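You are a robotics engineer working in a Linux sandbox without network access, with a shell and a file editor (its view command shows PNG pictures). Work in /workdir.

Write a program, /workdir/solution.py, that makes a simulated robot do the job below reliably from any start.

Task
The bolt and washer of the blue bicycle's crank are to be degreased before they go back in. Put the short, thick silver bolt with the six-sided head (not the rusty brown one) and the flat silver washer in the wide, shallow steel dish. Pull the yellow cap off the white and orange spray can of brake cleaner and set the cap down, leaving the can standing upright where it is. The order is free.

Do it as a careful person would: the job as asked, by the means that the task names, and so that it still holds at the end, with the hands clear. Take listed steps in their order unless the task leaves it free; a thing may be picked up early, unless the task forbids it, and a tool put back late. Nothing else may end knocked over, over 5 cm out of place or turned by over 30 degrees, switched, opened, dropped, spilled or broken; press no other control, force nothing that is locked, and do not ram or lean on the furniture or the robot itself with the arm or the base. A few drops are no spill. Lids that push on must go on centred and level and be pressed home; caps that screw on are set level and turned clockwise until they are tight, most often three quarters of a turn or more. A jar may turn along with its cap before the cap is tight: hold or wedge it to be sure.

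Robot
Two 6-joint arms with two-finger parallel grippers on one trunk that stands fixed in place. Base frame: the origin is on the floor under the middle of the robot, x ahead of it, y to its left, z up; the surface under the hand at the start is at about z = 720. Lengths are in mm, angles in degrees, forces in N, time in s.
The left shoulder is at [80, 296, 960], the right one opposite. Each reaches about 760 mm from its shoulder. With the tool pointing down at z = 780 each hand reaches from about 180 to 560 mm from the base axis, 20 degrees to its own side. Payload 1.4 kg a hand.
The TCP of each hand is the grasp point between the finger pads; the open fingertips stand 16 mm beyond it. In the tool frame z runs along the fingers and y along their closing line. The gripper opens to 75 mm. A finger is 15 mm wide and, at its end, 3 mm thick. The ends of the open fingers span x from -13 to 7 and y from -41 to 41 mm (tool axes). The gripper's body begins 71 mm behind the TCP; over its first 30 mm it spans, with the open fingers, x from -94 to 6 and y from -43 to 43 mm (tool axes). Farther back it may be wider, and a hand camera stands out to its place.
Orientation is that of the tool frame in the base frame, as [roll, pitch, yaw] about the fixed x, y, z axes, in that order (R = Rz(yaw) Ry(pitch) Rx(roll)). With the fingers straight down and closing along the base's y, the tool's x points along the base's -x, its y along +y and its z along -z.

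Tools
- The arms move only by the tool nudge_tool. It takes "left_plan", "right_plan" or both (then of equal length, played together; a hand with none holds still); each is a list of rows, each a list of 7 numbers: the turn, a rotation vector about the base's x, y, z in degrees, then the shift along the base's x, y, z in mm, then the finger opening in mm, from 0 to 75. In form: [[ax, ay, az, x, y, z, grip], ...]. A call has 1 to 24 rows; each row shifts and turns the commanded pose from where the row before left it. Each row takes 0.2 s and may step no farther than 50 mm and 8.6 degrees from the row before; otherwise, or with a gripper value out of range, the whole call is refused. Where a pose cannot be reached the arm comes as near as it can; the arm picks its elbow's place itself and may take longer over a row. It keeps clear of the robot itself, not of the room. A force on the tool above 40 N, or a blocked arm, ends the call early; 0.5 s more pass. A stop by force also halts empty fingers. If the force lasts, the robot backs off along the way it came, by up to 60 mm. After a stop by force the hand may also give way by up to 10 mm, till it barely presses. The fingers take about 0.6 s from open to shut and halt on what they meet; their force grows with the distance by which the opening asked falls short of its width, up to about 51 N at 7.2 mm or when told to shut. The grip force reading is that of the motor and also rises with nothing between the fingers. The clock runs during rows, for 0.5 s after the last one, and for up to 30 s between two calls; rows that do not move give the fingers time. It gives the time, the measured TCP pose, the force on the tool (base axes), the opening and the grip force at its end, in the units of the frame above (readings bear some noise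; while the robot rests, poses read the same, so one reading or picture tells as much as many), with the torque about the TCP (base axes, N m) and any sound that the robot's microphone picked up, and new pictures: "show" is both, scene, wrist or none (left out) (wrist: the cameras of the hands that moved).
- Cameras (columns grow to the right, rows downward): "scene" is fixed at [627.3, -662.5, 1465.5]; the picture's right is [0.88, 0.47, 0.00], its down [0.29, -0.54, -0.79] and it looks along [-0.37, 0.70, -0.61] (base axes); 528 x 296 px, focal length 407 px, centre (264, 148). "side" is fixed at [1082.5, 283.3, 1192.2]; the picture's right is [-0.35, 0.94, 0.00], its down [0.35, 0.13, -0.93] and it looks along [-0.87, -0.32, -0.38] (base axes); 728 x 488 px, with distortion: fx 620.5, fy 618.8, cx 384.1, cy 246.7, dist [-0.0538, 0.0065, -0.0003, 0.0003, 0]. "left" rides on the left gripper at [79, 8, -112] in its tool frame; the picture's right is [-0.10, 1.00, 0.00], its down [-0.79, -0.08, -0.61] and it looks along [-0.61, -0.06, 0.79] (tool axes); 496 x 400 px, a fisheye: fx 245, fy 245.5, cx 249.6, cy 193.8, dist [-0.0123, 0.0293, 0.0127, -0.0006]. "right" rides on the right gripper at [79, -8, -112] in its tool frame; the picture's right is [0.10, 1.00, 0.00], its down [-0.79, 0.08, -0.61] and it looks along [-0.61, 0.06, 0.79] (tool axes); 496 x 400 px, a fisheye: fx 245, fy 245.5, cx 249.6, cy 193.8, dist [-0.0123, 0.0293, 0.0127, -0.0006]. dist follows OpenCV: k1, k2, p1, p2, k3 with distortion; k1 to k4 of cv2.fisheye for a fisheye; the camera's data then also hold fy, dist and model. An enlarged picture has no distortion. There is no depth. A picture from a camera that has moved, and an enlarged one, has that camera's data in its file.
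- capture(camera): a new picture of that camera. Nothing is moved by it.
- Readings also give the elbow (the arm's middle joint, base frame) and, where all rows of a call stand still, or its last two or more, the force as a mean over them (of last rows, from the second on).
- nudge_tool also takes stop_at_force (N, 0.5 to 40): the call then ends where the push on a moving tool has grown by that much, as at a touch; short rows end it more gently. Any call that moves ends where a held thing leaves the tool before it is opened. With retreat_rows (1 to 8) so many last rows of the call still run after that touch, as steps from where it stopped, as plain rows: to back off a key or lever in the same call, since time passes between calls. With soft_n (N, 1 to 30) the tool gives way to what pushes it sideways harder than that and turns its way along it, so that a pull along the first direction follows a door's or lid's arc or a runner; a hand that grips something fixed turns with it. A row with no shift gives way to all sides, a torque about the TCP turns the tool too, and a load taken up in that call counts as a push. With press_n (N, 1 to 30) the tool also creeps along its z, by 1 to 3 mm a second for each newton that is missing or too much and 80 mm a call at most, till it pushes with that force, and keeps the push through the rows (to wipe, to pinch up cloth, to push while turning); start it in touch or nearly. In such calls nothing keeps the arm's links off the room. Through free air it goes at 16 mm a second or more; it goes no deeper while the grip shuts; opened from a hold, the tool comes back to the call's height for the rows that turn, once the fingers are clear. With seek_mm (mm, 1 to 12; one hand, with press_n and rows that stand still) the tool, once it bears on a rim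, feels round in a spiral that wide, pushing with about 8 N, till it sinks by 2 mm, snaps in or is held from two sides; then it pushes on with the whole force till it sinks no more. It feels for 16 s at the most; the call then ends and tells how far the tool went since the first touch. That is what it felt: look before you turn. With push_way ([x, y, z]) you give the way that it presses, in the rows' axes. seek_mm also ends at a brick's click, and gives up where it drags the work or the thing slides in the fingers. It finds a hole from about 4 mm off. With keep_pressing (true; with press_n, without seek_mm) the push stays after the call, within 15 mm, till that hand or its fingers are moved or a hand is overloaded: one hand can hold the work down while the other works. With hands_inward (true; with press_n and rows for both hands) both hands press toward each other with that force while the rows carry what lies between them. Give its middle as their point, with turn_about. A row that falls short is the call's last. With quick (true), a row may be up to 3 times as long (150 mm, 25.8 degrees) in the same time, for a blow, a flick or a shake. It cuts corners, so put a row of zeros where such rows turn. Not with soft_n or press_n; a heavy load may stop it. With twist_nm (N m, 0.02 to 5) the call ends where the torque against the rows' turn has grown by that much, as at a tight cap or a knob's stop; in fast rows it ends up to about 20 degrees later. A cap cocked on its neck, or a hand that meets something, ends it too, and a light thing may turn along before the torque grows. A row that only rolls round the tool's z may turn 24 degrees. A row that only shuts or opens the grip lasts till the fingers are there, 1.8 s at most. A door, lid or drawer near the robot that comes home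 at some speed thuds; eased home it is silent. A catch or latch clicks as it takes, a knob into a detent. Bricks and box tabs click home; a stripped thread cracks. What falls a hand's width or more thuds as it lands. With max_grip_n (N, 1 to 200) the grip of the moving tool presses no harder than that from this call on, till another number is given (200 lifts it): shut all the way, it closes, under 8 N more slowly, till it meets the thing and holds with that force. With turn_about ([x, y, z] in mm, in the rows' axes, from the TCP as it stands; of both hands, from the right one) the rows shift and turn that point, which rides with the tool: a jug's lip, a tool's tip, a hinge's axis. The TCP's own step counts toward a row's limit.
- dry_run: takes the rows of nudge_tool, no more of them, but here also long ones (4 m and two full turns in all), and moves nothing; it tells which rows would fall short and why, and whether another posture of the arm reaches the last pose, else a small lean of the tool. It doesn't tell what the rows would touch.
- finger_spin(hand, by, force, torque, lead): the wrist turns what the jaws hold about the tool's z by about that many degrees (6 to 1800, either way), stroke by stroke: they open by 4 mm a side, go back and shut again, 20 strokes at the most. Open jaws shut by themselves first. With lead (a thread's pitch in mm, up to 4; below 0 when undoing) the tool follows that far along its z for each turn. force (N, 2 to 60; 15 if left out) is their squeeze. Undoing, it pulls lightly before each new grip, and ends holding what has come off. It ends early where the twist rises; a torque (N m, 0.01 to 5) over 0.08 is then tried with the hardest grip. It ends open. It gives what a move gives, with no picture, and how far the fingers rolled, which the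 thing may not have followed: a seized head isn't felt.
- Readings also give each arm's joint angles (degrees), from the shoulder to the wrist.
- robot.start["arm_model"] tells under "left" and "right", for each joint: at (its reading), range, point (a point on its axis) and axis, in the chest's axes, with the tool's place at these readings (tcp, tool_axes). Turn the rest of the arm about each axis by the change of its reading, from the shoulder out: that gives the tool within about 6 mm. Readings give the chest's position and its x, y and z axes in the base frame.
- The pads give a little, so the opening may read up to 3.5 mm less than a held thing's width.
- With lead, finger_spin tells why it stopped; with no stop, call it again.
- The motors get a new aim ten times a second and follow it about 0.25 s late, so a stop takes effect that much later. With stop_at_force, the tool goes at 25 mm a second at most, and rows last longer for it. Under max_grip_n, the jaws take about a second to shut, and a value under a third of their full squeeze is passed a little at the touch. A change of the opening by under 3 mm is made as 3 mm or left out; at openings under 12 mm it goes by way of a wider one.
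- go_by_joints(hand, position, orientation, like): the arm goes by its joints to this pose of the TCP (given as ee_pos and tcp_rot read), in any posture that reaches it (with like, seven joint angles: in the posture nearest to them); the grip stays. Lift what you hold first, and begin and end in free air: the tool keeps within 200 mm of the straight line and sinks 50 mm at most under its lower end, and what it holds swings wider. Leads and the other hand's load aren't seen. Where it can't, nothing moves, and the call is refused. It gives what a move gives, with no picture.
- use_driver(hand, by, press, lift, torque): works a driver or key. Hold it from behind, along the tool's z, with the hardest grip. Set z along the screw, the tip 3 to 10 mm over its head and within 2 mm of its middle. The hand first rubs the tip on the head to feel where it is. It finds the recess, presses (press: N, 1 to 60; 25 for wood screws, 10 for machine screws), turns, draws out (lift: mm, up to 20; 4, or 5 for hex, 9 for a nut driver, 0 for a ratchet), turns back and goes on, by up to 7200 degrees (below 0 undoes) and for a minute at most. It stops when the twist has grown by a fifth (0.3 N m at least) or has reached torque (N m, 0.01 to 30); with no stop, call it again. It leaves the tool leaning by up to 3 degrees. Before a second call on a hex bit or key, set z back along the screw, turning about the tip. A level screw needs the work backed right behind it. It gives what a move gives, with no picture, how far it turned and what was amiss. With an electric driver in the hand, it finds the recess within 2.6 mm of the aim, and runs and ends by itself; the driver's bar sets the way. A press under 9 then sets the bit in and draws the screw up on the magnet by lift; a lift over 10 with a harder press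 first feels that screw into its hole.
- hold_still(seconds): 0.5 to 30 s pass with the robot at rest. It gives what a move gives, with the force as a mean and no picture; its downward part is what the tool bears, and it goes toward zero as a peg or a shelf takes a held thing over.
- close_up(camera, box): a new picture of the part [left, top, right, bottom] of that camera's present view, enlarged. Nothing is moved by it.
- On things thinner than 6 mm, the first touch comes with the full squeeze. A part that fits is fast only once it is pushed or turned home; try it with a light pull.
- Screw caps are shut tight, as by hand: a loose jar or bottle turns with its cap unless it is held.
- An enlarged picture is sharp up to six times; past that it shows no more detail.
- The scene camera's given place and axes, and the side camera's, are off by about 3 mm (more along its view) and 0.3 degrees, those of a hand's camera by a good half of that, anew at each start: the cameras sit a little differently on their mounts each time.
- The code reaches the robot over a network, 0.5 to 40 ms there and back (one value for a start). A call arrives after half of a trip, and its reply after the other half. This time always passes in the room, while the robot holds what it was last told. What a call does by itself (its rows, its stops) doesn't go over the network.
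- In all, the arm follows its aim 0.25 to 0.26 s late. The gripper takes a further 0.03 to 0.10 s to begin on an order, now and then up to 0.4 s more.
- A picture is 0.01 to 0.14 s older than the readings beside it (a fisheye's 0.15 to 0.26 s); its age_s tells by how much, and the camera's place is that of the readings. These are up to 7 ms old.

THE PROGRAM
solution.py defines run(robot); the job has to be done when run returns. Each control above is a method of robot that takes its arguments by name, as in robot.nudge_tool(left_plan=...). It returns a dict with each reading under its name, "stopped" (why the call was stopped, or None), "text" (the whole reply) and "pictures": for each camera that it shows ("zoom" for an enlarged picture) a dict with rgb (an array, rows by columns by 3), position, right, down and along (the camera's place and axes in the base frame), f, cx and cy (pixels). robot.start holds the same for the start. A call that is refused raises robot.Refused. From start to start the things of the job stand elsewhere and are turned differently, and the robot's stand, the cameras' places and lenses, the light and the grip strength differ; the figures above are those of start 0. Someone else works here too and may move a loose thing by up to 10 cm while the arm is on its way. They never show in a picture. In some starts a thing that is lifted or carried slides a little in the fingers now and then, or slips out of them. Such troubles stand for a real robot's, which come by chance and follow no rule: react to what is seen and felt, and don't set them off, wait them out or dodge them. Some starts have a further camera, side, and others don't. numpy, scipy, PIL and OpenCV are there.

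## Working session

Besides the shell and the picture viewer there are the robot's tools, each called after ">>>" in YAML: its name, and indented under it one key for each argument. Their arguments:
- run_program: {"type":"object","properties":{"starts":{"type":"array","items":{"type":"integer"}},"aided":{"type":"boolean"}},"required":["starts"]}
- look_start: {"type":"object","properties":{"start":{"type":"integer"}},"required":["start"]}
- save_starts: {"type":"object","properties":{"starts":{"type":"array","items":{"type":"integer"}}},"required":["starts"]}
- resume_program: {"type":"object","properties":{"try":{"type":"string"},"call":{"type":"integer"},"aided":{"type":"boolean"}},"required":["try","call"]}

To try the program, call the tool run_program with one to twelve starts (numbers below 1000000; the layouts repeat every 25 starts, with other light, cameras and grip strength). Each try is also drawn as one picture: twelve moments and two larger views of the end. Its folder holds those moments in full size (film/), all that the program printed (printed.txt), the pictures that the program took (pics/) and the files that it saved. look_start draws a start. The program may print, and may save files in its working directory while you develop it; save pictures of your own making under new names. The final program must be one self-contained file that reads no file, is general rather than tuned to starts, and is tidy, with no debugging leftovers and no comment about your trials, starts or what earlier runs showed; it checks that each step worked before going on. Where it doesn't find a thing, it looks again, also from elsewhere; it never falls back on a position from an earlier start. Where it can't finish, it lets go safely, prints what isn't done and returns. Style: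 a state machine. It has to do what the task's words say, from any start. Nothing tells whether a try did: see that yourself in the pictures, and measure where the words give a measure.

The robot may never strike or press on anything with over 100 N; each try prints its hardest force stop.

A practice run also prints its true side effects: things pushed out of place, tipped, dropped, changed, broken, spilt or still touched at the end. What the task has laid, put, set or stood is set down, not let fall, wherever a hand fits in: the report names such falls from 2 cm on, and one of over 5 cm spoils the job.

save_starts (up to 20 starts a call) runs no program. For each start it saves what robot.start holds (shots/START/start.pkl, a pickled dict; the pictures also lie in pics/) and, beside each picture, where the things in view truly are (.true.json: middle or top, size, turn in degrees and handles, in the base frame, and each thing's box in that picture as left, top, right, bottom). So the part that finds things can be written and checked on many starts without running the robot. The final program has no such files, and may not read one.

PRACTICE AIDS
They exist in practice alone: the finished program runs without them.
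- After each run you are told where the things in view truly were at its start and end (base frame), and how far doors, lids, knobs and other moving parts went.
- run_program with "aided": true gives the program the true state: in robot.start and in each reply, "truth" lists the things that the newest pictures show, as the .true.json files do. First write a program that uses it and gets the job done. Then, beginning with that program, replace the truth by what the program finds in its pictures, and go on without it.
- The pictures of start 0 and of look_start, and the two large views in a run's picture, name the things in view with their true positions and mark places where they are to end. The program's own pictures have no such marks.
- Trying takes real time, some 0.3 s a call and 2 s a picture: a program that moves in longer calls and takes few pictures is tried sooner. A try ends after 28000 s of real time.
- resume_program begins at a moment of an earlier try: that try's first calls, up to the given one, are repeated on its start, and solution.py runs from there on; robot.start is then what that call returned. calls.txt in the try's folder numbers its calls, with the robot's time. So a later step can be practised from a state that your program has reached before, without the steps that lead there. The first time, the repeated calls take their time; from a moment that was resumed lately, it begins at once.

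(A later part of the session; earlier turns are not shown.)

```bash
cd /workdir; cat parts/50_rig.py; cat parts/55_room.py
```

```text
class Rig:
    """The robot with its newest readings, its two arms and its cameras."""

    def __init__(self, robot):
        self.robot, self.state = robot, dict(robot.start)
        self.scene = View(robot.start["pictures"]["scene"])
        self.left, self.right = Arm(self, "left"), Arm(self, "right")
        self.arms = (self.left, self.right)
        self.scene_error = np.zeros(6)
        self.map, self.sounds = None, set()

    def other(self, arm):
        return self.left if arm is self.right else self.right

    def nudge(self, plans, **options):
        """Play rows for one arm or both, and keep track of the poses that they command."""
        reply = self.robot.nudge_tool(**{arm.name + "_plan": rows for arm, rows in plans.items()}, **options)
        self.state.update(reply)
        self.sounds.update(re.findall(r"\w+", " ".join(re.findall("heard: (.*)", reply["text"]))))
        for arm, rows in plans.items():
            for row in rows:
                arm.aim = moved(arm.aim, np.array(row[:6]))
        hindrance = reply["stopped"] or ("out of reach" in reply["text"] and "a pose is out of reach")
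        if hindrance:
            for arm in self.arms if reply["stopped"] else plans:
                arm.aim = arm.modelled
            raise Trouble(f"a move was stopped: {hindrance}")

    def ask(self, postures):
        """Command these joint angles for one arm, or for both together."""
        plans = {arm: arm.rows(arm.aim, joints[None], 10.0) for arm, joints in postures.items()}
        count = max(map(len, plans.values())) + 1
        self.nudge({arm: rows + arm.still(count - len(rows)) for arm, rows in plans.items()})

    def enlarge(self, camera, box):
        return View(self.robot.close_up(camera=camera, box=box)["pictures"]["zoom"])

    def scene_view(self):
        view = View(self.robot.capture(camera="scene")["pictures"]["scene"])
        view.pose = moved(view.pose, self.scene_error)
        return view

    def scene_tiles(self, area, zoom, height=0.0):
        points = grid(area, 8, TABLE + height).reshape(-1, 3)
        tiles = [self.enlarge("scene", box) for box in tile_boxes(self.scene, points, zoom)]
        for tile in tiles:
            tile.pose = moved(tile.pose, self.scene_error)
        return tiles

    @staticmethod
    def as_hand_view(arm, view, border):
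        view.pose = arm.pose @ arm.mount
        view.hide([carry(arm.pose, part) for part in hand_parts(arm.width)], border)
        return view

    def locate(self, arm, view):
        """Learn from a picture of its camera where the hand truly is; tell whether that worked."""
        self.as_hand_view(arm, view, 5)
        located = (bool(arm.sightings) and self.map.locate(view, True)) or self.map.locate(view, False)
        seen = view.pose @ np.linalg.inv(arm.mount)
        trace("locate", arm.name, located, seen[:3, 3], seen[:3, 3] - arm.pose[:3, 3], turn_between(arm.pose, seen))  #DBG
        if located:
            arm.learn(seen)
        return located

    def look(self, arm):
        self.state.update(self.robot.capture(camera=arm.name))
        view = View(self.state["pictures"][arm.name])
        view.located = self.locate(arm, view)
        return view

    def hand_tiles(self, arm, view, area, zoom):
        """Enlarged pictures of the part of the area that the hand's camera sees well."""
        points = grid(area, 8).reshape(-1, 3)
        points = points[(view.pixel_size(points) < 2.2) & (unit(points - view.place) @ view.pose[:3, 2] > 0.6)]
        return [self.as_hand_view(arm, self.enlarge(arm.name, box), 8) for box in tile_boxes(view, points, zoom)]

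    def fingertip_view(self, arm):
        view = View(self.robot.start["pictures"][arm.name])
        view.pose = arm.mount
        tips = view.project(np.array([[x, y, 16.0] for x in (-12, 24) for y in (-52, 52)]))
        view = self.enlarge(arm.name, np.r_[tips.min(0), tips.max(0)].astype(int).tolist())
        view.pose = arm.mount
        return view


# ---------------------------------------------------------------------------------- planning

CHEST = np.array([[-150.0, -442.0, 785.0], [173.0, 442.0, 858.0]])
PEDESTALS = np.array([(60.0, y, z, 75.0) for y in (-300, 300) for z in (875, 910, 945)])
STANCE_SCALE = np.array([1.0, 1.0, 1.0, 2.0, 2.5, 2.5])
ARM_BALLS = 9
BODY = ARM_BALLS + len(HAND_BALLS)
COLOURS = {"washer": looks_silver, "bolt": looks_silver, "cap": looks_yellow}


def ball_gaps(first, second):
    """For each set of balls in first, its least gap to the balls of second."""
    gaps = cdist(first[..., :3].reshape(-1, 3), second[:, :3]) - second[:, 3]
    return (gaps.min(1).reshape(first.shape[:2]) - first[..., 3]).min(1)


def box_gaps(balls, box):
    outside = np.maximum(box[0] - balls[..., :3], balls[..., :3] - box[1])
    return np.linalg.norm(outside.clip(min=0), axis=-1) + outside.max(-1).clip(max=0) - balls[..., 3]


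def coarse(balls):
    """Fewer and larger balls that hold an arm and its hand."""
    small = balls[:, 3] == 0
    _, index = np.unique(np.round(balls[small, :3] / 25), axis=0, return_index=True)
    return np.vstack([balls[~small], balls[small][index] + (0, 0, 0, 8)])


def between(first, second, step=12.0):
    count = int(np.linalg.norm((second - first) * STANCE_SCALE) / step) + 1
    return np.linspace(first, second, count + 1)[1:]


def cheapest_path(nodes, prices, passable):
    """A way from the first stance to the second through the others, or None."""
    lengths = cdist(nodes * STANCE_SCALE, nodes * STANCE_SCALE)
    near = lengths <= np.sort(lengths, 1)[:, min(14, len(nodes) - 1), None]
    costs, checked = np.where(near | near.T, (lengths + 1) * (prices[:, None] + prices), np.inf), set()
    for _ in range(300):
        totals, before = dijkstra(costs, indices=0, return_predecessors=True)
        if np.isinf(totals[1]):
            break
        path = [1]
        while path[0]:
            path.insert(0, before[path[0]])
        legs = set(itertools.pairwise(path)) - checked
        blocked = [leg for leg in legs if not passable(*nodes[list(leg)])]
        checked |= legs.difference(blocked)
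        for leg in blocked:
            costs[leg] = costs[leg[::-1]] = np.inf
        if not blocked:
            return straightened(list(nodes[path]), passable)
    return None


def straightened(path, passable):
    for last in range(len(path) - 1, 1, -1):
        if passable(path[0], path[last]):
            return path[:1] + straightened(path[last:], passable)
    return path[:1] + straightened(path[1:], passable) if len(path) > 1 else path


class Room:
    """What stands on the top, how clear of it a stance is, and ways through it."""

    RADII = {"can": CAN_RADIUS, "cap": 40.0, "dish": DISH_RADIUS, "bolt": 14.0, "washer": 14.0}
    TOPS = {"can": 88.0, "cap": 36.0, "bolt": 15.5}

    def __init__(self, rig):
        self.rig, self.things, self.capped, self.shunned = rig, {}, True, []
        self.random = np.random.default_rng(0)

    def floor(self, place):
        """How far above the top a thing rests at this place."""
        in_dish = "dish" in self.things and apart(place, self.things["dish"].place) < DISH_FLOOR_RADIUS
        return DISH_FLOOR if in_dish else 0.0

    def on_can(self, place):
        return "can" in self.things and apart(place, self.things["can"].place) < 45

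    def shape_of(self, name, place):
        if name == "can":
            return CAN if self.capped else BARE_CAN
        if name == "cap" and self.on_can(place):
            return PERCHED_CAP
        return DISH if name == "dish" else LOOSE[name].raised(self.floor(place))

    def spared(self, name):
        """The things that the fingers may touch while they work on the named one."""
        perched = name == "cap" and name in self.things and self.on_can(self.things[name].place)
        return {name, "can"} if perched else {name}

    def gaps(self, balls, name):
        """How far the balls are from the named thing."""
        thing, (x, y, z, radius) = self.things[name], np.moveaxis(balls, -1, 0)
        out = np.hypot(x - thing.place[0], y - thing.place[1])
        if name == "dish":
            height = np.minimum(z - TABLE, DISH_HEIGHT)
            wall = np.interp(height, [DISH_FLOOR, DISH_HEIGHT], [DISH_FLOOR_RADIUS, DISH_RADIUS])
            return np.hypot(out - wall, z - TABLE - height) - radius - 2
        beside, above = out - self.RADII[name], z - thing.place[2] - self.TOPS[name]
        return np.where(np.minimum(beside, above) > 0, np.hypot(beside, above), np.maximum(beside, above)) - radius

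    def in_sight(self, view, point, radius=0.0):
        """Whether neither the can nor the dish's wall hides a low point, or that radius about it, from the camera."""
        ray = np.pad(np.linspace(point, view.place, 200), ((0, 0), (0, 1)))
        return point[2] >= TABLE + DISH_HEIGHT or all(self.gaps(ray, name).min() > radius
                                                      for name in ("can", "dish") if name in self.things)

    def best_fit(self, name, views, places, reach, votes=1, doubt=None):
        """The named thing's best fit within reach (in its grains) of one of the places, less the doubt in it."""
        def fit(place, reach):
            shape = self.shape_of(name, place)
            middle, reach = np.r_[place[:2], TABLE + shape.lies[0][0]], reach * shape.grain
            chosen = best_views(views, middle, shape.size + reach / 2)
            chosen = ([view for view in chosen if self.in_sight(view, middle)] or chosen)[:2 * votes]
            if not chosen:
                return Found(middle, UP, 0.0)
            found = fit_shape(chosen, shape, place, reach, votes)
            taken = name in LOOSE and any(apart(self.things[other].place, found.place) < 7
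                                          for other in LOOSE if other != name and other in self.things)
            if taken or (doubt and name in COLOURS and not COLOURS[name](chosen, found.place)):
                return replace(found, fit=0.0)
            return replace(found, fit=found.fit - doubt(found)) if doubt else found

        best = max((fit(place, reach) for place in places), key=lambda found: found.fit)
        return fit(best.place, 10) if best.fit > 0 else best

    def shift(self, name, found):
        """Note a thing's new place; the dish takes along what lies in it."""
        for other, thing in self.things.items():
            if name == "dish" and other in LOOSE and self.floor(thing.place):
                self.things[other] = replace(thing, place=thing.place + found.place - self.things[name].place)
        self.things[name] = found

    def unclaimed(self, places, margin=0.0, but=None):
        """Which of the places lie by that margin away from the known things."""
        free = np.ones(places.shape[:-1], bool)
        for name, thing in self.things.items():
            if name != but:
                free &= apart(places, thing.place) > self.RADII[name] + margin
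        return free

    def unobstructed(self, view, name):
        """The view without the parts in which the arms or the can may hide the named thing."""
        view, bodies = copy.copy(view), []
        view.free = view.free.copy()
        if view.fisheye is None:
            corners = np.vstack([np.eye(3), -np.eye(3)])
            for arm in self.rig.arms:
                balls = arm.solve(arm.pose[None])[2][0]
                bodies += [np.vstack([ball[:3] + ball[3] * corners for ball in pair]) for pair in itertools.pairwise(balls)]
                bodies += [carry(arm.pose, part) for part in hand_parts(arm.width)]
        if name != "can" and "can" in self.things:
            can = self.things["can"]
            if view.shows(can.place, 50) > 0.4 and apart(can.place, view.place) < apart(self.things[name].place, view.place):
                bodies.append(CAN.points(can))
        view.hide(bodies, 2)
        return view

    def clearance(self, arm, stances, opening, working_on=None, alone=False):
        """The least gap (mm) between the arm and anything else, and the joints' leeway (degrees).

        While a hand works on something, its fingers and its load may touch that and the top.
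        """
        stances = np.atleast_2d(stances)
        if len(stances) > 100:
            return np.hstack([self.clearance(arm, stances[first:first + 100], opening, working_on, alone)
                              for first in range(0, len(stances), 100)])
        balls, leeway = arm.balls(stance_pose(stances), opening)
        x, y, z, radius = np.moveaxis(balls, -1, 0)
        strict = np.arange(x.shape[1]) < (BODY if working_on else np.inf)
        unknown = np.maximum(abs(y) - 430, x - 740) + radius > 0
        gaps = np.where(strict, z - radius - TABLE - np.where(unknown, 80, 8), np.inf)
        for name in set(self.things) - {"washer"}:
            gap = self.gaps(balls, name)
            gaps = np.minimum(gaps, np.where(strict | (name not in self.spared(working_on)), gap, np.inf))
        gaps = np.minimum(gaps, box_gaps(balls, CHEST)).min(1)
        gaps = np.minimum(gaps, ball_gaps(balls[:, ARM_BALLS:], PEDESTALS))
        if not alone:
            other = self.rig.other(arm)
            gaps = np.minimum(gaps, ball_gaps(balls, coarse(other.balls(other.pose[None], other.width)[0][0])) - 10)
        return gaps, leeway

    def merit(self, arm, stances, opening, working_on, approach):
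        """How good the stances are to work in, with these (ahead, up) steps free; below 0 is unusable."""
        merit = np.full(len(stances), -np.inf)
        usable = arm.solve(stance_pose(stances))[1] > 4
        if usable.any():
            gaps, leeway = np.min([self.clearance(arm, shifted(stances[usable], ahead=ahead, up=up), opening,
                                                  working_on, alone=True)
                                   for ahead, up in [(0, 0), *approach]], 0)
            value = 100 + 2 * np.minimum(gaps, 22) + 1.5 * np.minimum(leeway, 14)
            wrist = abs(arm.solve(stance_pose(stances[usable]))[0][:, 4:] - (90, 0))
            merit[usable] = np.where((gaps > 5) & (leeway > 4), value - 0.08 * wrist.sum(1), -np.inf)
        for failed in self.shunned:
            merit -= 25 * np.exp(-(((stances - failed) * STANCE_SCALE / 50) ** 2).sum(1))
        return merit

    def route(self, arm, goal):
        """Stances that lead the arm to the goal clear of everything; a load is kept low."""
        ends, opening = np.array([arm.stance, goal], float), arm.width
        end_gaps, end_leeway = self.clearance(arm, ends, opening)

        def passable(stances, margin):
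            gaps, leeway = self.clearance(arm, stances, opening)
            away = cdist(stances * STANCE_SCALE, ends * STANCE_SCALE)
            needed = np.maximum(end_gaps - 2 + 0.15 * away, np.minimum(end_gaps - 2 + 0.4 * away, 0)).min(1)
            return (gaps > np.minimum(margin, needed)) & (leeway > np.minimum(4, (end_leeway - 1 + 0.02 * away).min(1)))

        for margin, count in ((18, 0), (18, 500), (12, 900), (7, 1500)):
            nodes = self.waypoints(ends, count)
            nodes = np.vstack([ends, nodes[passable(nodes, margin)]]) if count else ends
            heights = np.maximum(nodes[:, 2] - ends[:, 2].max(), 0) * bool(len(arm.load))
            path = cheapest_path(nodes, 1 + heights / 20, lambda *leg: passable(between(*leg), margin).all())
            if path:
                trace("route", arm.name, margin, count, np.round(path).tolist())  #DBG
                return np.vstack([between(*leg, 24.0) for leg in itertools.pairwise(path)])
        raise Trouble(f"the {arm.name} hand has no clear way")

    def waypoints(self, ends, count):
        shares = self.random.random((count, 1))
        nodes = ends[0] + shares * (ends[1] - ends[0]) + self.random.normal(size=(count, 6)) * (110, 70, 0, 20, 10, 0)
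        nodes[:, 2] += self.random.choice([0, 0, 30, 70, 130, 190], count)
        lifted = [shifted(end, ahead=-back, up=up) for end in ends for back in (0, 60) for up in (25, 60, 120, 180)]
        return np.vstack([nodes, *lifted])
```

```bash
cd /workdir; cat parts/10_geometry.py parts/20_pictures.py
```

```text
"""Put the crank bolt and its washer in the steel dish and take the cap off the spray can.

The scene camera gives a top-down map of the speckled work top. Each picture of a hand camera is
laid on that map, which tells where the hand truly is, whatever its joints read. The things are
found by fitting their outlines to the pictures. A state machine (Job) then does the three parts.

Lengths are in mm, angles in degrees. A stance is (x, y, z, heading, tilt, lean): the place of the
TCP, with the fingers raised by tilt from straight down toward heading, and leaning to its side.
"""
import copy
import itertools
import re
from dataclasses import dataclass, replace

import cv2
import numpy as np
from scipy import ndimage
from scipy.optimize import least_squares
from scipy.sparse.csgraph import dijkstra
from scipy.spatial.distance import cdist
from scipy.spatial.transform import Rotation

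TABLE = 720.0
WORK_AREA = (190, 780, -420, 460)

CAN_RADIUS, CAP_FOOT, CAP_HEIGHT = 33.0, 130.0, 46.0
DISH_RADIUS, DISH_FLOOR_RADIUS, DISH_HEIGHT, DISH_FLOOR = 74.0, 63.0, 42.0, 13.0
WASHER_RADIUS, WASHER_HOLE, WASHER_HEIGHT = 11.0, 4.2, 2.0

OPEN = 75.0
SEEN_TIP = np.array([5.4, 2.4, 16.0])
UP = np.array([0.0, 0.0, 1.0])
FINGERS_DOWN = np.diag([-1.0, 1.0, -1.0])


class Trouble(Exception):
    """A step did not work out."""


BAD_DATA = (cv2.error, ValueError, LookupError)


# ---------------------------------------------------------------------------------- geometry

def pose(rotation, position):
    rotation = np.asarray(rotation, float)
    result = np.zeros(rotation.shape[:-2] + (4, 4))
    result[..., :3, :3], result[..., :3, 3], result[..., 3, 3] = rotation, position, 1.0
    return result


def turn(vector):
    return Rotation.from_rotvec(np.array(vector, float), degrees=True).as_matrix()


def turn_between(first, second):
    relative = second[..., :3, :3] @ np.swapaxes(first[..., :3, :3], -1, -2)
    return Rotation.from_matrix(relative).as_rotvec(degrees=True)


def moved(base, change):
    """The pose turned about its own place by change[:3] and shifted by change[3:]."""
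    return pose(turn(change[:3]) @ base[:3, :3], base[:3, 3] + change[3:])


def carry(frame, points):
    return points @ np.swapaxes(frame[..., :3, :3], -1, -2) + frame[..., None, :3, 3]


def stance_pose(stance):
    stance = np.asarray(stance, float)
    rotation = Rotation.from_euler("ZXY", stance[..., [3, 5, 4]] * (1, 1, -1), degrees=True)
    return pose(rotation.as_matrix() @ FINGERS_DOWN, stance[..., :3])


def pose_stance(frame):
    heading, lean, tilt = Rotation.from_matrix(frame[:3, :3] @ FINGERS_DOWN).as_euler("ZXY", degrees=True)
    return np.r_[frame[:3, 3], heading, -tilt, lean]


def shifted(stance, ahead=0.0, aside=0.0, up=0.0):
    """The stance moved along its heading, to the left of it and upward."""
    result = np.array(stance, float)
    heading = np.radians(result[..., 3])
    result[..., 0] += ahead * np.cos(heading) - aside * np.sin(heading)
    result[..., 1] += ahead * np.sin(heading) + aside * np.cos(heading)
    result[..., 2] += up
    return result


def level_way(stance):
    return np.array([np.cos(np.radians(stance[3])), np.sin(np.radians(stance[3])), 0.0])


def apart(first, second):
    return np.linalg.norm(first[..., :2] - second[..., :2], axis=-1)


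def circle(radius, count):
    angles = np.linspace(0, 2 * np.pi, count, endpoint=False)
    return radius * np.column_stack([np.cos(angles), np.sin(angles), 0 * angles])


def grid(area, step, z=TABLE):
    xs, ys = np.arange(area[0], area[1], step), np.arange(area[2], area[3], step)
    points = np.empty((len(xs), len(ys), 3), np.float32)
    points[..., 0], points[..., 1], points[..., 2] = xs[:, None], ys[None], z
    return points


def around(centre, reach):
    return centre[0] - reach, centre[0] + reach, centre[1] - reach, centre[1] + reach


# ---------------------------------------------------------------------------------- pictures

def blur(image, sigma):
    return cv2.GaussianBlur(image, (0, 0), sigma)


def log_grey(rgb):
    return np.log(cv2.cvtColor(rgb, cv2.COLOR_RGB2GRAY).astype(np.float32) + 12)


class View:
    """A picture with its camera's lens and pose; free marks the pixels that no finger hides."""

    def __init__(self, picture):
        self.rgb = np.ascontiguousarray(picture["rgb"][..., :3], np.uint8)
        self.size = np.int32(self.rgb.shape[1::-1])
        self.focal = np.float32([picture["f"], picture.get("fy", picture["f"])])
        self.centre = np.float32([picture["cx"], picture["cy"]])
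        self.fisheye = np.float32([*picture["dist"][3::-1], 1]) if picture.get("model") == "fisheye" else None
        axes = np.column_stack([picture["right"], picture["down"], picture["along"]])
        self.pose = pose(Rotation.from_matrix(axes).as_matrix(), picture["position"])
        self.located = False
        self.free = np.ones(self.rgb.shape[:2], np.uint8)
        if self.fisheye is not None:
            self.free = cv2.circle(0 * self.free, self.centre.astype(int).tolist(), 255, 1, -1)

    @property
    def place(self):
        return self.pose[:3, 3]

    def project(self, points):
        frame = self.pose.astype(points.dtype)
        local = (points - frame[:3, 3]) @ frame[:3, :3]
        if self.fisheye is None:
            scale = 1 / np.maximum(local[..., 2], 1.0)
        else:
            radius = np.hypot(local[..., 0], local[..., 1]) + 1e-6
            angle = np.arctan2(radius, local[..., 2])
            scale = angle * np.polyval(self.fisheye, angle ** 2) / radius
        return local[..., :2] * scale[..., None] * self.focal + self.centre

    def sees(self, pixels):
        inside = np.all((pixels > 1) & (pixels < self.size - 2), -1)
        index = np.clip(pixels.astype(np.int32), 0, self.size - 1)
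        return inside & (self.free[index[..., 1], index[..., 0]] > 0)

    def shows(self, point, radius):
        """The share of a disc about the point that is in sight."""
        return self.sees(self.project(point + np.vstack([circle(radius, 8), circle(radius / 2, 4)]))).mean()

    def sample(self, image, points):
        """The image's values at a two-dimensional array of points, and which of them are seen."""
        pixels = self.project(points).astype(np.float32)
        return cv2.remap(image, pixels, None, cv2.INTER_LINEAR), self.sees(pixels)

    def recast(self, points, change):
        """Where the rays to these points would meet the top if the camera were moved by change."""
        rays, place = (points - self.place) @ turn(change[:3]).T, self.place + change[3:]
        return place + rays * (TABLE - place[2]) / rays[:, 2:]

    def pixel_size(self, points):
        return np.linalg.norm(points - self.place, axis=-1) / self.focal[0]

    def hide(self, parts, border):
        """Mark the convex bodies as hiding what lies behind them."""
        hidden = np.zeros_like(self.free)
        for points in parts:
            pixels = np.clip(self.project(points), -5000, 5000).astype(np.int32)
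            cv2.fillConvexPoly(hidden, cv2.convexHull(pixels), 1)
        self.free[cv2.dilate(hidden, np.ones((2 * border + 1,) * 2, np.uint8)) > 0] = 0


def tile_boxes(view, points, zoom):
    """Boxes of a view that, enlarged by zoom, cover these points."""
    pixels = view.project(points)
    pixels = pixels[view.sees(pixels)]
    size = (view.size if view.fisheye is None else np.full(2, view.size[0])) / zoom
    boxes = []
    while len(pixels):
        band = pixels[:, 1] < pixels[:, 1].min() + 0.85 * size[1]
        covered = band & (pixels[:, 0] < pixels[band, 0].min() + 0.85 * size[0])
        corner = np.clip((pixels[covered].min(0) + pixels[covered].max(0) - size) / 2, 0, view.size - size)
        boxes.append(np.r_[corner, corner + size].astype(int).tolist())
        pixels = pixels[~covered]
    return boxes


class TableMap:
    """The work top's speckle seen from above, at one pixel to the millimetre."""

    AREA = (150, 900, -600, 600)
    PASSES = ((2, 15, 30, 12, 5.0), (2, 12, 7, 10, 2.5), (1, 18, 5, 18, 1.0))

    def __init__(self, tiles):
        self.points = grid(self.AREA, 1)
        self.speckle = np.zeros(self.points.shape[:2], np.float32)
        self.known = np.zeros(self.speckle.shape, bool)
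        for tile in tiles:
            speckle, seen = self.flatten(tile, 1)
            self.speckle[seen & ~self.known] = speckle[seen & ~self.known]
            self.known |= seen
        self.layers = [(self.speckle.copy(), self.known.copy(), tiles[0].place)]
        self.first_layers = []
        self.level = np.zeros(self.speckle.shape, np.float32)
        self.unlike = np.ones(self.speckle.shape, np.float32)

    def flatten(self, view, step):
        points = self.points[::step, ::step]
        grey, seen = view.sample(log_grey(view.rgb), points)
        seen &= ((points - np.float32(view.place)) ** 2).sum(-1) < 5 * (view.place[2] - TABLE) * view.focal[0]
        weight = seen.astype(np.float32)
        fine, coarse = (blur(grey * weight, size / step) / (blur(weight, size / step) + 1e-4)
                        for size in (1.5, 9.0))
        return np.tanh((fine - coarse) / 0.12) * weight, seen

    def renew(self):
        """Forget where the top was bare, since things may have moved."""
        self.first_layers = self.first_layers or self.layers[1:]
        del self.layers[1:]
        self.unlike[:] = 1

    def add(self, view):
        """Take in a located view. Where two views agree, they show the top itself."""
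        speckle, seen = self.flatten(view, 1)
        fresh = seen & (self.level < 0.5) & (~self.known | (len(self.layers) > 1))
        self.speckle[fresh] = speckle[fresh]
        self.known |= seen
        for other, other_seen, other_place in self.layers:
            energy = blur(speckle ** 2, 7) * blur(other ** 2, 7)
            agreement = blur(speckle * other, 7) / np.sqrt(energy + 1e-6) * (seen & other_seen)
            better = agreement > np.maximum(self.level, 0.5)
            self.speckle[better] = (speckle[better] + other[better]) / 2
            self.level = np.maximum(self.level, agreement)
            if np.linalg.norm(view.place - other_place) > 200:
                self.unlike = np.minimum(self.unlike, unlikeness(speckle, other, seen & other_seen, 1.0))
        self.layers.append((speckle, seen, view.place))

    def match(self, view, step, half, search, stride):
        """Pairs of points: where patches of the view seem to lie, and where the map has them."""
        speckle, seen = self.flatten(view, step)
        reference, known = self.speckle[::step, ::step], self.known[::step, ::step]
        usable = (cv2.blur(seen.astype(np.float32), (2 * half + 1,) * 2) > 0.8) & known
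        wide, pairs = half + search, []
        for i, j in itertools.product(*(range(wide, n - wide, stride) for n in speckle.shape)):
            if not usable[i, j]:
                continue
            fit = cv2.matchTemplate(reference[i - wide:i + wide + 1, j - wide:j + wide + 1],
                                    speckle[i - half:i + half + 1, j - half:j + half + 1],
                                    cv2.TM_CCOEFF_NORMED)
            _, best, _, (b, a) = cv2.minMaxLoc(fit)
            if best > 0.4 and 0 < a < 2 * search and 0 < b < 2 * search:
                offset = [a + peak_offset(*fit[a - 1:a + 2, b]), b + peak_offset(*fit[a, b - 1:b + 2])]
                seeming = self.points[i * step, j * step]
                pairs.append([seeming, seeming + step * np.r_[np.array(offset) - search, 0]])
        return np.array(pairs, float).reshape(-1, 2, 3)

    def locate(self, view, roughly_known):
        """Correct the view's pose so that its picture lies on the map; tell whether that worked."""
        trial = copy.copy(view)
        for step, half, search, stride, tolerance in self.PASSES[roughly_known:]:
            pairs = self.match(trial, step, half, search, stride)
            if len(pairs) < 12:
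                return False
            _, good = cv2.findHomography(pairs[:, 0, :2], pairs[:, 1, :2], cv2.RANSAC, tolerance)
            if good is None or good.sum() < 12:
                return False
            pairs = pairs[good.ravel() > 0]

            def misfit(change):
                hits = trial.recast(pairs[:, 0], change)
                return np.r_[(hits - pairs[:, 1])[:, :2].ravel(), 0.02 * change]

            fit = least_squares(misfit, np.zeros(6), loss="soft_l1", f_scale=tolerance / 3)
            trial.pose = moved(trial.pose, fit.x)
        doubt = np.sqrt(np.diag(np.linalg.inv(fit.jac.T @ fit.jac)))
        if len(pairs) < 20 or doubt[:3].max() > 1.0:
            return False
        view.pose = trial.pose
        return True

    def scene_error(self, scene, views):
        """The turn of the scene camera that makes its map agree best with located views."""
        matches = [self.match(view, *self.PASSES[-1][:4]) for view in views]
        matches = [pairs[np.linalg.norm(pairs[:, 0] - pairs[:, 1], axis=1) < 1.5] for pairs in matches]

        def misfit(changes):
            back = np.r_[-changes[:3], 0, 0, 0]
            gaps = [scene.recast(view.recast(pairs[:, 0], change), back) - pairs[:, 1]
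                    for view, pairs, change in zip(views, matches, changes[3:].reshape(-1, 6))]
            return np.r_[np.vstack(gaps)[:, :2].ravel(), changes[:3]]

        fit = least_squares(misfit, np.zeros(3 + 6 * len(views)), loss="soft_l1", f_scale=0.5)
        return np.r_[fit.x[:3], 0, 0, 0]

    def changes(self):
        """How much the top differs from what the first views from the same places showed."""
        scores = (unlikeness(speckle, first, seen & first_seen, 0.0)
                  for (speckle, seen, place), (first, first_seen, first_place)
                  in itertools.product(self.layers, self.first_layers) if np.linalg.norm(place - first_place) < 30)
        return mean_of_best(itertools.chain([0 * self.unlike], scores), 3)

    def bumps(self):
        """How much each place stands out from a bare top around it."""
        ring = cv2.circle(np.zeros((65, 65), np.uint8), (32, 32), 30, 1, 3)
        return self.unlike - cv2.dilate(self.unlike, ring)

    def highest(self, values, places, radius):
        """The highest of the values, which cover the map, within radius of each of the places."""
        disc = cv2.getStructuringElement(cv2.MORPH_ELLIPSE, (2 * int(radius) + 1,) * 2)
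        index = (np.atleast_2d(places)[:, :2] - [self.AREA[0], self.AREA[2]]).T
        return ndimage.map_coordinates(cv2.dilate(values, disc), index, order=0, mode="nearest")


def mean_of_best(scores, votes):
    """At each place the mean of the votes highest scores, of which only that many are kept at a time."""
    best = []
    for score in scores:
        for rank, other in enumerate(best):
            best[rank], score = np.maximum(other, score), np.minimum(other, score)
        best = (best + [score])[:votes]
    return sum(best) / len(best)


def unlikeness(first, second, seen, unseen):
    return np.sqrt(blur(np.where(seen, blur(first - second, 1.5) ** 2, unseen), 4))


def peak_offset(before, peak, after):
    return 0.5 * (before - after) / (before - 2 * peak + after - 1e-9)
```

```bash
cd /workdir; cat parts/30_finding.py; cat dev/harness.py
```

```text
# ---------------------------------------------------------------------------------- finding things

@dataclass(frozen=True)
class Shape:
    """A thing made of coaxial cylinders (from, to, radius) about its middle.

    rings are further circles (along the axis, radius) that show as edges. lies lists the ways
    in which it can rest, as (height of the middle, rise of the axis). marks are level circles
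    (height, radius) to look for all over the top. grain is the mm per pixel at which it is fitted.
    A hollow thing shows its lower rings only through its mouth, which has that radius.
    A head (from, to, radius) is a six-sided prism.
    """
    name: str
    solids: tuple
    rings: tuple
    lies: tuple
    marks: tuple
    grain: float
    least_fit: float
    mouth: float = 0.0
    head: tuple = ()

    @property
    def circles(self):
        return [(z, radius) for low, high, radius in self.solids for z in (low, high)] + list(self.rings)

    @property
    def rounded(self):
        """The shape with a round head, which fits roughly however the head is turned."""
        if not self.head:
            return self
        return replace(self, solids=self.solids + ((*self.head[:2], 0.94 * self.head[2]),), head=())

    @property
    def size(self):
        return max(np.hypot(z, radius) for z, radius in self.circles)

    def raised(self, floor):
        return replace(self, lies=tuple((height + floor, rise) for height, rise in self.lies),
                       marks=tuple((height + floor, radius) for height, radius in self.marks))

    def points(self, found):
        """Points on the thing's circles, where it was found."""
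        rotation = Rotation.align_vectors([found.axis], [UP])[0].as_matrix()
        return np.vstack([circle(radius, 10) + (0, 0, z) for z, radius in self.rounded.circles]) @ rotation.T + found.place

    def attitudes(self, near=None):
        """The heights and rotations in which the thing can rest: all, or in fine steps near an axis."""
        headings, rolls = (range(0, 360, 15), [0]) if near is None else (range(0, 360, 6), range(0, 60, 12))
        for height, rise in self.lies:
            for heading, roll in itertools.product([0] if abs(rise) == 90 else headings, rolls):
                rotation = Rotation.from_euler("ZYZ", [heading, 90 - rise, roll], degrees=True).as_matrix()
                if near is None or rotation[:, 2] @ near > 0.965:
                    yield height, rotation

    def edges(self, eye):
        """Short lines along the edges that are seen from eye, all in the thing's own frame."""
        lines, spacing = [], 2 * self.grain
        bearing, distance = np.arctan2(eye[1], eye[0]), np.hypot(*eye[:2])
        for z, radius in self.circles:
            ring = circle(radius, int(2 * np.pi * radius / spacing)) + (0, 0, z)
            lines.append(np.stack([ring, np.roll(ring, 1, 0)], 1))
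        for (low, high, radius), side in itertools.product(self.solids, (-1, 1)):
            if distance > radius:
                angle = bearing + side * np.arccos(radius / distance)
                flank = radius * np.array([np.cos(angle), np.sin(angle), 0])
                lines.append(dashes(flank + low * UP, flank + high * UP, spacing))
        if self.head:
            lower, upper = (circle(self.head[2], 6) + z * UP for z in self.head[:2])
            ends = (lower, upper), (lower, np.roll(lower, 1, 0)), (upper, np.roll(upper, 1, 0))
            lines += [dashes(start, end, spacing) for starts, stops in ends for start, end in zip(starts, stops)]
        lines = np.vstack(lines)
        middles = lines.mean(1)
        ways = unit(eye - middles)
        sight = middles + np.linspace(0.05, 1.4, 30)[:, None, None] ** 2 * self.size * ways
        radial, hidden = np.hypot(sight[..., 0], sight[..., 1]), np.zeros(len(lines), bool)
        bodies = [(low, high, radius - radial) for low, high, radius in self.solids]
        if self.head:
            faces = circle(1, 12)[1::2]
            bodies.append((*self.head[:2], faces[0, 0] * self.head[2] - (sight @ faces.T).max(-1)))
        for low, high, depth in bodies:
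            hidden |= ((sight[..., 2] > low) & (sight[..., 2] < high) & (depth > 0.2)).any(0)
        if self.mouth:
            passing = middles - ways * middles[:, 2:] / ways[:, 2:]
            hidden |= np.linalg.norm(passing, axis=1) > self.mouth + 0.5
        return lines[~hidden]


WASHER = Shape("washer", (), ((0.8, WASHER_RADIUS), (0.8, WASHER_HOLE)), ((1.0, 90),),
               ((2.0, WASHER_RADIUS), (2.0, WASHER_HOLE)), 0.4, 0.66)
BOLT = Shape("bolt", ((-15.5, -1.0, 4.0), (-1.0, 1.0, 9.5)), (),
             ((15.5, 90), (8.5, -90), (9.1, 22), (9.5, 11), (9.5, 0), (9.5, -9), (9.3, -18)),
             ((24.0, 7.5), (15.5, 9.5)), 0.45, 0.38, head=(1.0, 8.5, 8.1))
DISH = Shape("dish", (), ((0.0, DISH_RADIUS), (DISH_FLOOR - DISH_HEIGHT, DISH_FLOOR_RADIUS)),
             ((DISH_HEIGHT, 90),), ((DISH_HEIGHT, DISH_RADIUS),), 1.0, 0.38, DISH_RADIUS)
CAN = Shape("can", ((-85.0, 42.0, 32.0), (42.0, 86.5, 32.0)), (), ((88.0, 90),), (), 0.9, 0.4)
BARE_CAN = replace(CAN, solids=CAN.solids[:1], marks=((CAP_FOOT, 32.0),))
CAP = Shape("cap", ((-23.0, 22.0, 32.5),), (), ((23.0, 90), (33.0, 0)), (), 0.9, 0.4)
PERCHED_CAP = replace(CAP, lies=tuple((CAP_FOOT + 23.5, rise) for rise in range(90, 30, -10)))
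LOOSE = {shape.name: shape for shape in (WASHER, BOLT, CAP)}


@dataclass
class Found:
    place: np.ndarray
    axis: np.ndarray
    fit: float


def unit(vectors):
    return vectors / np.linalg.norm(vectors, axis=-1, keepdims=True)


def dashes(start, end, spacing):
    points = np.linspace(start, end, int(np.linalg.norm(end - start) / spacing) + 2)
    return np.stack([points[:-1], points[1:]], 1)


def edge_field(rgb, seen, floor):
    """Each pixel's edge as a doubled direction, of length one where the edge is distinct."""
    image = blur(np.log(rgb.astype(np.float32) + 12), 1.0)
    down, right = (cv2.Sobel(image, cv2.CV_32F, *order, scale=1 / 8) for order in ((0, 1), (1, 0)))
    field = np.dstack([(down ** 2 - right ** 2).mean(2), 2 * (down * right).mean(2)])
    strength = (down ** 2 + right ** 2).mean(2)
    usable = cv2.erode(seen.astype(np.uint8), np.ones((5, 5), np.uint8))
    return field * (usable / (strength + floor ** 2))[..., None]


def stencil(lines, half):
    """What edge_field shows of these lines, which are in pixels from the stencil's middle."""
    way = (lines[:, 1] - lines[:, 0]) @ [1, 1j]
    doubled = -way ** 2 / (abs(way) + 1e-9) / abs(way).sum()
    result, places = np.zeros((2 * half + 1,) * 2, complex), lines.mean(1) + half
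    for corner in itertools.product((0, 1), repeat=2):
        index = np.floor(places).astype(int) + corner
        np.add.at(result, tuple(np.clip(index, 0, 2 * half).T), doubled * (1 - abs(index - places)).prod(1))
    return np.dstack([result.real, result.imag]).astype(np.float32)


def outline_fits(view, shape, attitudes, near, places):
    """How well the shape's outline fits the view, for each attitude and each of the places."""
    middle = np.r_[near[:2], TABLE + shape.lies[0][0]]
    sight = middle - view.place
    first = unit(np.cross(sight, [0.1, 1.0, 0.0]))
    across = np.array([first, np.cross(unit(sight), first)])

    def flat(points):
        rays = points - view.place
        return rays @ across.T * (sight @ sight / (rays @ sight))[..., None] / shape.grain

    shifts = flat(places + (0, 0, shape.lies[0][0]))
    half = int(1.25 * shape.size / shape.grain) + int(8 / shape.grain)
    reach = int(abs(shifts).max()) + 2
    steps = np.arange(-half - reach, half + reach + 1) * shape.grain
    points = middle + steps[:, None, None] * across[0] + steps[None, :, None] * across[1]
    excess = shape.grain / view.pixel_size(middle)
    field = edge_field(*view.sample(blur(view.rgb, 0.5 * excess) if excess > 1.3 else view.rgb, points), 0.02)
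    index = (shifts[..., ::-1] + reach).astype(np.float32)
    fits = []
    for height, rotation in attitudes:
        centre = np.r_[near[:2], TABLE + height]
        lines = flat(shape.edges((view.place - centre) @ rotation) @ rotation.T + centre)
        fit = cv2.matchTemplate(field, stencil(lines, half), cv2.TM_CCORR)
        fits.append(cv2.remap(fit, index, None, cv2.INTER_LINEAR))
    return np.array(fits)


def matches(views, shape, attitudes, near, reach, votes):
    """The three best fits within reach of a place, each as the mean of the votes best views."""
    attitudes, places = list(attitudes), grid(around(near, reach), shape.grain)
    fits = mean_of_best((outline_fits(view, shape, attitudes, near, places) for view in views), votes)
    for _ in range(3):
        way, i, j = np.unravel_index(fits.argmax(), fits.shape)
        height, rotation = attitudes[way]
        yield Found(places[i, j] + height * UP, rotation[:, 2], float(fits.max()))
        alike = np.array([other[:, 2] @ rotation[:, 2] > 0.9 for _, other in attitudes])
        fits[alike[:, None, None] & (apart(places, places[i, j]) < shape.size / 2)] = -1


def best_views(views, point, radius):
    """The views that show a point, the best first and no two from one place."""
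    chosen, views = {}, [view for view in views if view.shows(point, radius) > 0.4]
    for view in sorted(views, key=lambda view: view.pixel_size(point) / view.shows(point, radius) ** 3):
        chosen.setdefault(tuple(view.place.round()), view)
    return list(chosen.values())


def fit_shape(views, shape, near, reach, votes):
    """The shape's best fit within reach of a place."""
    rough = matches(views, shape.rounded, shape.attitudes(), near, reach, votes)
    if not shape.head:
        return next(rough)
    fine = [next(matches(views, shape, shape.attitudes(found.axis), found.place, 4, votes)) for found in rough]
    return max(fine, key=lambda found: found.fit)


def follow(views, shape, place, reach, rise=0):
    """The best place near the given one for a large upright thing, and the share of it that is in sight.

    The fit counts only what is in sight, and holds from close by as well. In doubt the nearer place wins.
    """
    steps = np.arange(-reach, reach + 0.1, reach / 12)
    offsets = np.float32(list(itertools.product(steps, steps, np.arange(-rise, rise + 1, 2))))
    fits, shares = np.zeros((2, len(offsets)))
    for view in views:
        lines = shape.edges(view.place - place)[::2] + place
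        if not len(lines):
            continue
        starts, stops = (view.project(np.float32(ends) + offsets[:, None]) for ends in lines.swapaxes(0, 1))
        middles, (right, down) = (starts + stops) / 2, np.moveaxis(unit(stops - starts + 1e-6), -1, 0)
        field = cv2.remap(edge_field(view.rgb, view.free, 0.025), middles, None, cv2.INTER_LINEAR)
        fits -= (field[..., 0] * (down ** 2 - right ** 2) + field[..., 1] * 2 * down * right).mean(1)
        shares += view.sees(middles).mean(1)
    fits /= np.maximum(shares, 0.5)
    best = np.argmax(fits - 0.003 * np.linalg.norm(offsets, axis=1))
    return Found(place + offsets[best], UP, float(fits[best])), shares[best]


def follow_far(views, shape, place):
    """The best place for a large upright thing that may have been moved by a hand's length."""
    guesses = (follow(views, shape, place + (x, y, 0), 24)[0] for x, y in itertools.product(range(-96, 97, 48), repeat=2))
    return follow(views, shape, max(guesses, key=lambda found: found.fit).place, 12)[0]


def peaks(score, places, count, spacing):
    score, found = score.copy(), []
    while len(found) < count and score.max() > -np.inf:
        found.append(places[np.unravel_index(score.argmax(), score.shape)])
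        score[apart(places, found[-1]) < spacing] = -np.inf
    return found


def mark_score(view, shape, places):
    """At each of a grid's places, how well the shape's level circles show in the view."""
    step, score = 2 * shape.grain, np.zeros(places.shape[:2], np.float32)
    rows, columns = np.nonzero(view.sees(view.project(places[::10, ::10])))
    if not len(rows):
        return score
    part = np.s_[max(rows.min() - 2, 0) * 10:(rows.max() + 3) * 10,
                 max(columns.min() - 2, 0) * 10:(columns.max() + 3) * 10]
    for height, radius in shape.marks:
        field = edge_field(*view.sample(view.rgb, places[part] + np.float32(height * UP)), 0.02)
        ring, half = circle(radius / step, 200)[:, :2], int(radius / step) + 2
        field = np.pad(field, ((half, half), (half, half), (0, 0)))
        kernel = stencil(np.stack([ring, np.roll(ring, 1, 0)], 1), half)
        score[part] += cv2.matchTemplate(field, kernel, cv2.TM_CCORR) / len(shape.marks)
    return ndimage.maximum_filter(score, 3)


def yellow(rgb):
    red, green, blue = np.moveaxis(rgb.astype(np.float32) + 1, -1, 0)
    return ((blue < 0.55 * green) & (green > 0.58 * red) & (green < 1.1 * red) & (red > 50)).astype(np.float32)


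def colour_at(view, place):
    return np.median(view.sample(view.rgb, place + circle(6, 12)[None])[0][0], 0)


def looks_yellow(views, place):
    return yellow(np.array([colour_at(view, place) for view in views])).mean() >= 0.5


def looks_silver(views, place):
    """Whether a place is not rusty brown, compared with the rest of the pictures."""
    tints = [colour_at(view, place) / (np.median(view.rgb[view.free > 0], 0) + 1) for view in views]
    red, _, blue = np.median(tints, 0)
    return red < 1.3 * blue


def cap_scores(views, area, foot, votes):
    """All over the area, how much of a cap with its foot at this height would be yellow."""
    places, scores = grid(area, 4), []
    samples = np.vstack([circle(26, 8) + (0, 0, foot + z) for z in (6, 22, 38)])
    for view in views:
        mask = yellow(view.rgb)
        values, seen = np.moveaxis([view.sample(mask, places + sample) for sample in samples], 1, 0)
        scores.append((values * seen).mean(0))
    return mean_of_best(scores, votes), places


def shows_cap(views, place, reach):
    """Whether the views show the cap on top of a can within reach of the place."""
    return bool(cap_scores(views, around(place, reach), CAP_FOOT, min(len(views), 3))[0].max() > 0.5)


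def likely_places(views, shape, area, votes, allowed=None):
    """The few places in the area that look most like the shape."""
    if shape.marks:
        places = grid(area, 2 * shape.grain)
        scores = mean_of_best((mark_score(view, shape, places) for view in views), votes)
    else:
        scores, places = cap_scores(views, area, CAP_FOOT if shape is CAN else 0.0, votes + 1)
    if allowed:
        scores[~allowed(places)] = 0
    return peaks(scores, places, 8, shape.size)


def mount_error(views, mount, opening):
    """How far the hand's camera sits from its given place, by where it sees the fingertips.

    The views have their poses in the tool frame and show different backgrounds.
    """
    half, tips = opening / 2 + SEEN_TIP[1], []
    for side in (-1, 1):
        points = grid((-4, 16, side * half - 9, side * half + 9), 0.1, SEEN_TIP[2])
        grey = blur(np.max([view.sample(log_grey(view.rgb), points)[0] for view in views], 0), 1.5)
        labels = ndimage.label(grey < (np.percentile(grey[:15], 10) + np.percentile(grey, 60)) / 2)[0]
        finger = labels == np.bincount(labels[0], labels[0] > 0).argmax()
        last = np.nonzero(finger.sum(1) >= 12)[0].max(initial=0)
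        if last < 20 or not 25 < finger[last - 10].sum() < 52:
            return np.zeros(3)
        tips.append((points[last, 0, 0], points[last - 10][finger[last - 10], 1].mean(), SEEN_TIP[2]))
    scale = (tips[1][1] - tips[0][1]) / (2 * half)
    error = SEEN_TIP * (1, 0, 1) - (np.mean(tips, 0) - mount[:3, 3]) / scale - mount[:3, 3]
    return error if np.linalg.norm(error) < 8 else np.zeros(3)




# ---- development harness
import pickle, time, traceback, resource
np.set_printoptions(suppress=True, linewidth=220, precision=2)
LOG = {"looks": []}
TRACE = []
CALLS = [0, 0.0]
def trace(*a):
    TRACE.append("[%d %.0f] " % (CALLS[0], CALLS[1]) + " ".join("%.2f" % x if isinstance(x, float) else str(x) for x in a))
Found.__repr__ = lambda f: "<%s%s fit %.2f>" % (f.place.round(1), "" if f.axis[2] > .99 else f.axis.round(2), f.fit)
def keep(tag, **what):
    LOG["looks"].append(dict(tag=tag, call=CALLS[0], **what))
def strip(o):
    if isinstance(o, View): return ("View", dict(o.__dict__))
    if isinstance(o, Found): return dict(o.__dict__)
    if isinstance(o, dict): return {k: strip(v) for k, v in o.items()}
    if isinstance(o, (list, tuple)): return [strip(v) for v in o]
    return o
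class Spy:
    def __init__(self, robot):
        self._r = robot; self.start = robot.start; self.Refused = robot.Refused
    def __getattr__(self, name):
        f = getattr(self._r, name)
        def call(**k):
            r = f(**k); CALLS[0] += 1
            if "time" in r: CALLS[1] = r["time"]
            if name == "nudge_tool":
                for s in ("left", "right"):
                    if s + "_plan" in k:
                        extra = [l for l in r["text"].splitlines() if any(w in l for w in ("sound", "hear", "short", "left the"))]
                        trace("   nudge", s, len(k[s + "_plan"]), np.array(r[s + "_ee_pos"]), "F", np.array(r[s + "_ft_force"]), "w", r[s + "_gripper_width"], "g", r[s + "_grasp_force"], r["stopped"] or "", *extra)
            if r.get("truth"): LOG.setdefault("truth", []).append((CALLS[0], r["truth"]))
            return r
        return call
MAIN = run
def run(robot):
    t0 = time.time()
    try:
        MAIN(Spy(robot))
    except Exception:
        print(traceback.format_exc()[-1500:])
    finally:
        open("trace.txt", "w").write("\n".join(TRACE) + "\n")
        print("peak MB", resource.getrusage(0).ru_maxrss // 1024, end=" ")
        pickle.dump(strip(LOG), open("log.pkl", "wb"))
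        print("calls %d, robot time %.0f, real %.0f, cpu %.0f" % (CALLS[0], CALLS[1], time.time() - t0, time.process_time()))
```

```bash
cd /workdir; python3 - <<'E'
from PIL import Image
import glob
fs=['611_left','612_scene','614_left','615_scene','617_left']
ims=[]
for f in fs:
    try: ims.append(Image.open(f'runs/046_start137/pics/{f}.png').convert('RGB'))
    except Exception as e: print(e)
W=sum(i.width for i in ims[:3]); 
out=Image.new('RGB',(1560,820))
x=y=0
for i,im in enumerate(ims):
    if i==3: x=0;y=410
    out.paste(im,(x,y)); x+=im.width+5
out.save('/tmp/v.png')
E
grep -n "" runs/046_start137/trace.txt | awk -F'[][ ]' '$2>=590 && $2<=620' | cut -c1-220 | tail -60
```

```text
792:[590 574]    nudge left 2 [646.6  31.5 956.9] F [-2.9  2.4 -1. ] w 64.90 g 50.40 
793:[590 574] creep left [-0.78  0.22 -1.45] [ 0.1   0.51 -0.07]
794:[591 576]    nudge left 8 [582.1  37.7 946.8] F [ 7.7 -4.1  1. ] w 63.90 g 43.60 
795:[592 578]    nudge right 2 [ 284.9 -405.2  984. ] F [ 2.  -0.4  1.4] w 75.10 g 0.10 
796:[592 578] STATE carry
797:[593 578] locate left True [587.12  48.   933.44] [-0.06  2.67 -2.22] [-0.05 -0.31  0.21]
798:[594 578] track can <[618.7  30.3 808. ] fit 0.46> 1.68
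799:[594 578] track dish <[443. 259. 762.] fit 0.81> 1.00
800:[594 578] destination [513.37  63.61 761.72 -28.54  49.7    0.  ]
801:[594 578] route left 18 500 [[587.0, 48.0, 933.0, -4.0, 49.0, 0.0], [527.0, 53.0, 958.0, -4.0, 49.0, 0.0], [513.0, 64.0, 807.0, -29.0, 50.0, 0.0]]
802:[595 581]    nudge left 6 [516.7  43.6 924.1] F [ 2.  -2.   0.8] w 63.90 g 43.60 
803:[596 581] locate left True [520.84  51.84 913.35] [-1.19 -2.27  0.81] [-0.05 -0.13 -0.19]
804:[597 581] track can <[618.7  30.3 808. ] fit 0.44> 2.00
805:[597 581] track dish <[444. 259. 762.] fit 0.80> 1.00
806:[598 583]    nudge left 6 [509.5  53.8 821.6] F [ 0.8 -0.3  0.8] w 63.90 g 43.80 
807:[599 583] locate left True [513.44  62.9  812.24] [0.71 0.03 0.93] [-0.02 -0.14  0.15]
808:[600 583] track can <[618.7  30.3 808. ] fit 0.41> 1.75
809:[600 583] track dish <[443. 260. 762.] fit 0.79> 1.00
810:[600 583] STATE set_down
811:[600 583] creep left [ -0.07   0.71 -50.51] [ 0.17  0.44 -0.43]
812:[601 585]    nudge left 3 [509.6  53.8 812.9] F [0.9 0.1 1.5] w 63.90 g 43.80 
813:[601 585] creep left [ -0.14   0.6  -41.85] [ 0.19  0.32 -0.15]
814:[602 586]    nudge left 3 [510.2  53.4 806.9] F [-0.6 -0.4  1.6] w 63.90 g 43.90 
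815:[602 586] creep left [ -0.74   0.92 -35.85] [ 0.19  0.32 -0.15]
816:[603 588]    nudge left 3 [510.9  53.4 799.5] F [1.3 0.7 2.7] w 63.90 g 43.70 
817:[603 588] creep left [ -1.46   0.84 -28.44] [ 0.29  0.49 -0.15]
818:[604 589]    nudge left 3 [509.6  54.1 789.9] F [ 0.5 -0.5  2.3] w 63.90 g 44.10 
819:[604 589] creep left [ -0.14   0.02 -18.88] [ 0.24  0.41 -0.15]
820:[605 590]    nudge left 3 [508.9  54.7 784. ] F [ 0.1 -0.6  2.7] w 63.90 g 44.00 
821:[605 590] creep left [  0.58  -0.66 -13.01] [ 0.09  0.26 -0.23]
822:[606 591]    nudge left 2 [508.   54.7 777.6] F [-1.9  0.6  3.1] w 63.90 g 44.20 
823:[606 591] creep left [ 1.5  -0.75 -6.64] [-0.01  0.08 -0.23]
824:[607 592]    nudge left 2 [507.1  55.1 773.8] F [-2.7  0.8  1.5] w 63.90 g 44.30 
825:[607 592] creep left [ 2.43 -1.2  -2.89] [-0.15 -0.18 -0.24]
826:[608 593]    nudge left 2 [508.   54.8 772.6] F [-4.4  1.7  3.7] w 63.90 g 44.50 
827:[608 593] creep left [ 1.52 -0.92 -1.67] [-0.1  -0.09 -0.23]
828:[609 594]    nudge left 2 [510.2  53.8 772.5] F [-3.9  1.3  3.7] w 63.90 g 43.90 
829:[609 594] creep left [-0.71  0.07 -1.54] [-0.    0.08 -0.23]
830:[610 594]    nudge left 2 [511.1  53.5 772.3] F [-4.1  2.1  4.7] w 63.90 g 43.40 
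831:[610 594] creep left [-1.63  0.37 -1.31] [ 0.09  0.26 -0.23]
832:[611 596]    nudge left 2 [512.2  52.5 772.2] F [-4.1  1.4  4.5] w 63.90 g 44.00 
833:[611 596] creep left [-2.79  1.38 -1.14] [ 0.32  0.7  -0.22]
834:[611 596] down [ 2.79 -1.38  1.14  0.22  0.77  0.05]
835:[612 596]    nudge left 2 [511.7  51.5 773.1] F [ 0.8  0.2 -0.2] w 63.90 g 43.60 
836:[613 598]    nudge left 3 [511.6  51.5 773.1] F [ 1.2 -1.1  1.2] w 74.80 g 0.00 
837:[614 600]    nudge left 9 [507.1  53.2 838. ] F [ 2.  -1.4 -3.1] w 74.80 g 0.00 
838:[614 600] STATE check_cap
839:[614 600] route left 18 0 [[511.0, 62.0, 829.0, -29.0, 50.0, 0.0], [458.0, 91.0, 945.0, -29.0, 15.0, 0.0]]
840:[615 602]    nudge left 8 [454.7  82.8 950.7] F [-3.9  2.2 -1.8] w 74.80 g 0.10 
841:[616 602] locate left True [457.76  92.13 945.82] [ 1.17  1.54 -0.86] [-0.07 -0.21 -0.01]
842:[617 602] track can <[618.7  30.3 808. ] fit 0.48> 2.00
843:[617 602] track dish <[443. 261. 762.] fit 0.77> 1.34
844:[618 602] sight cap <[515.  80. 753.][-0.87  0.5   0.  ] fit 0.28> [-6.3  20.7  -6.27] 1
845:[618 602] TROUBLE the cap is not where it was
846:[618 602] STATE recover
847:[619 605]    nudge left 4 [454.8  82.8 950.7] F [-4.2  1.9 -0.9] w 74.80 g 0.10 
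848:[620 606]    nudge right 2 [ 284.4 -404.9  983.5] F [0.4 0.  0.8] w 75.10 g 0.10 
```

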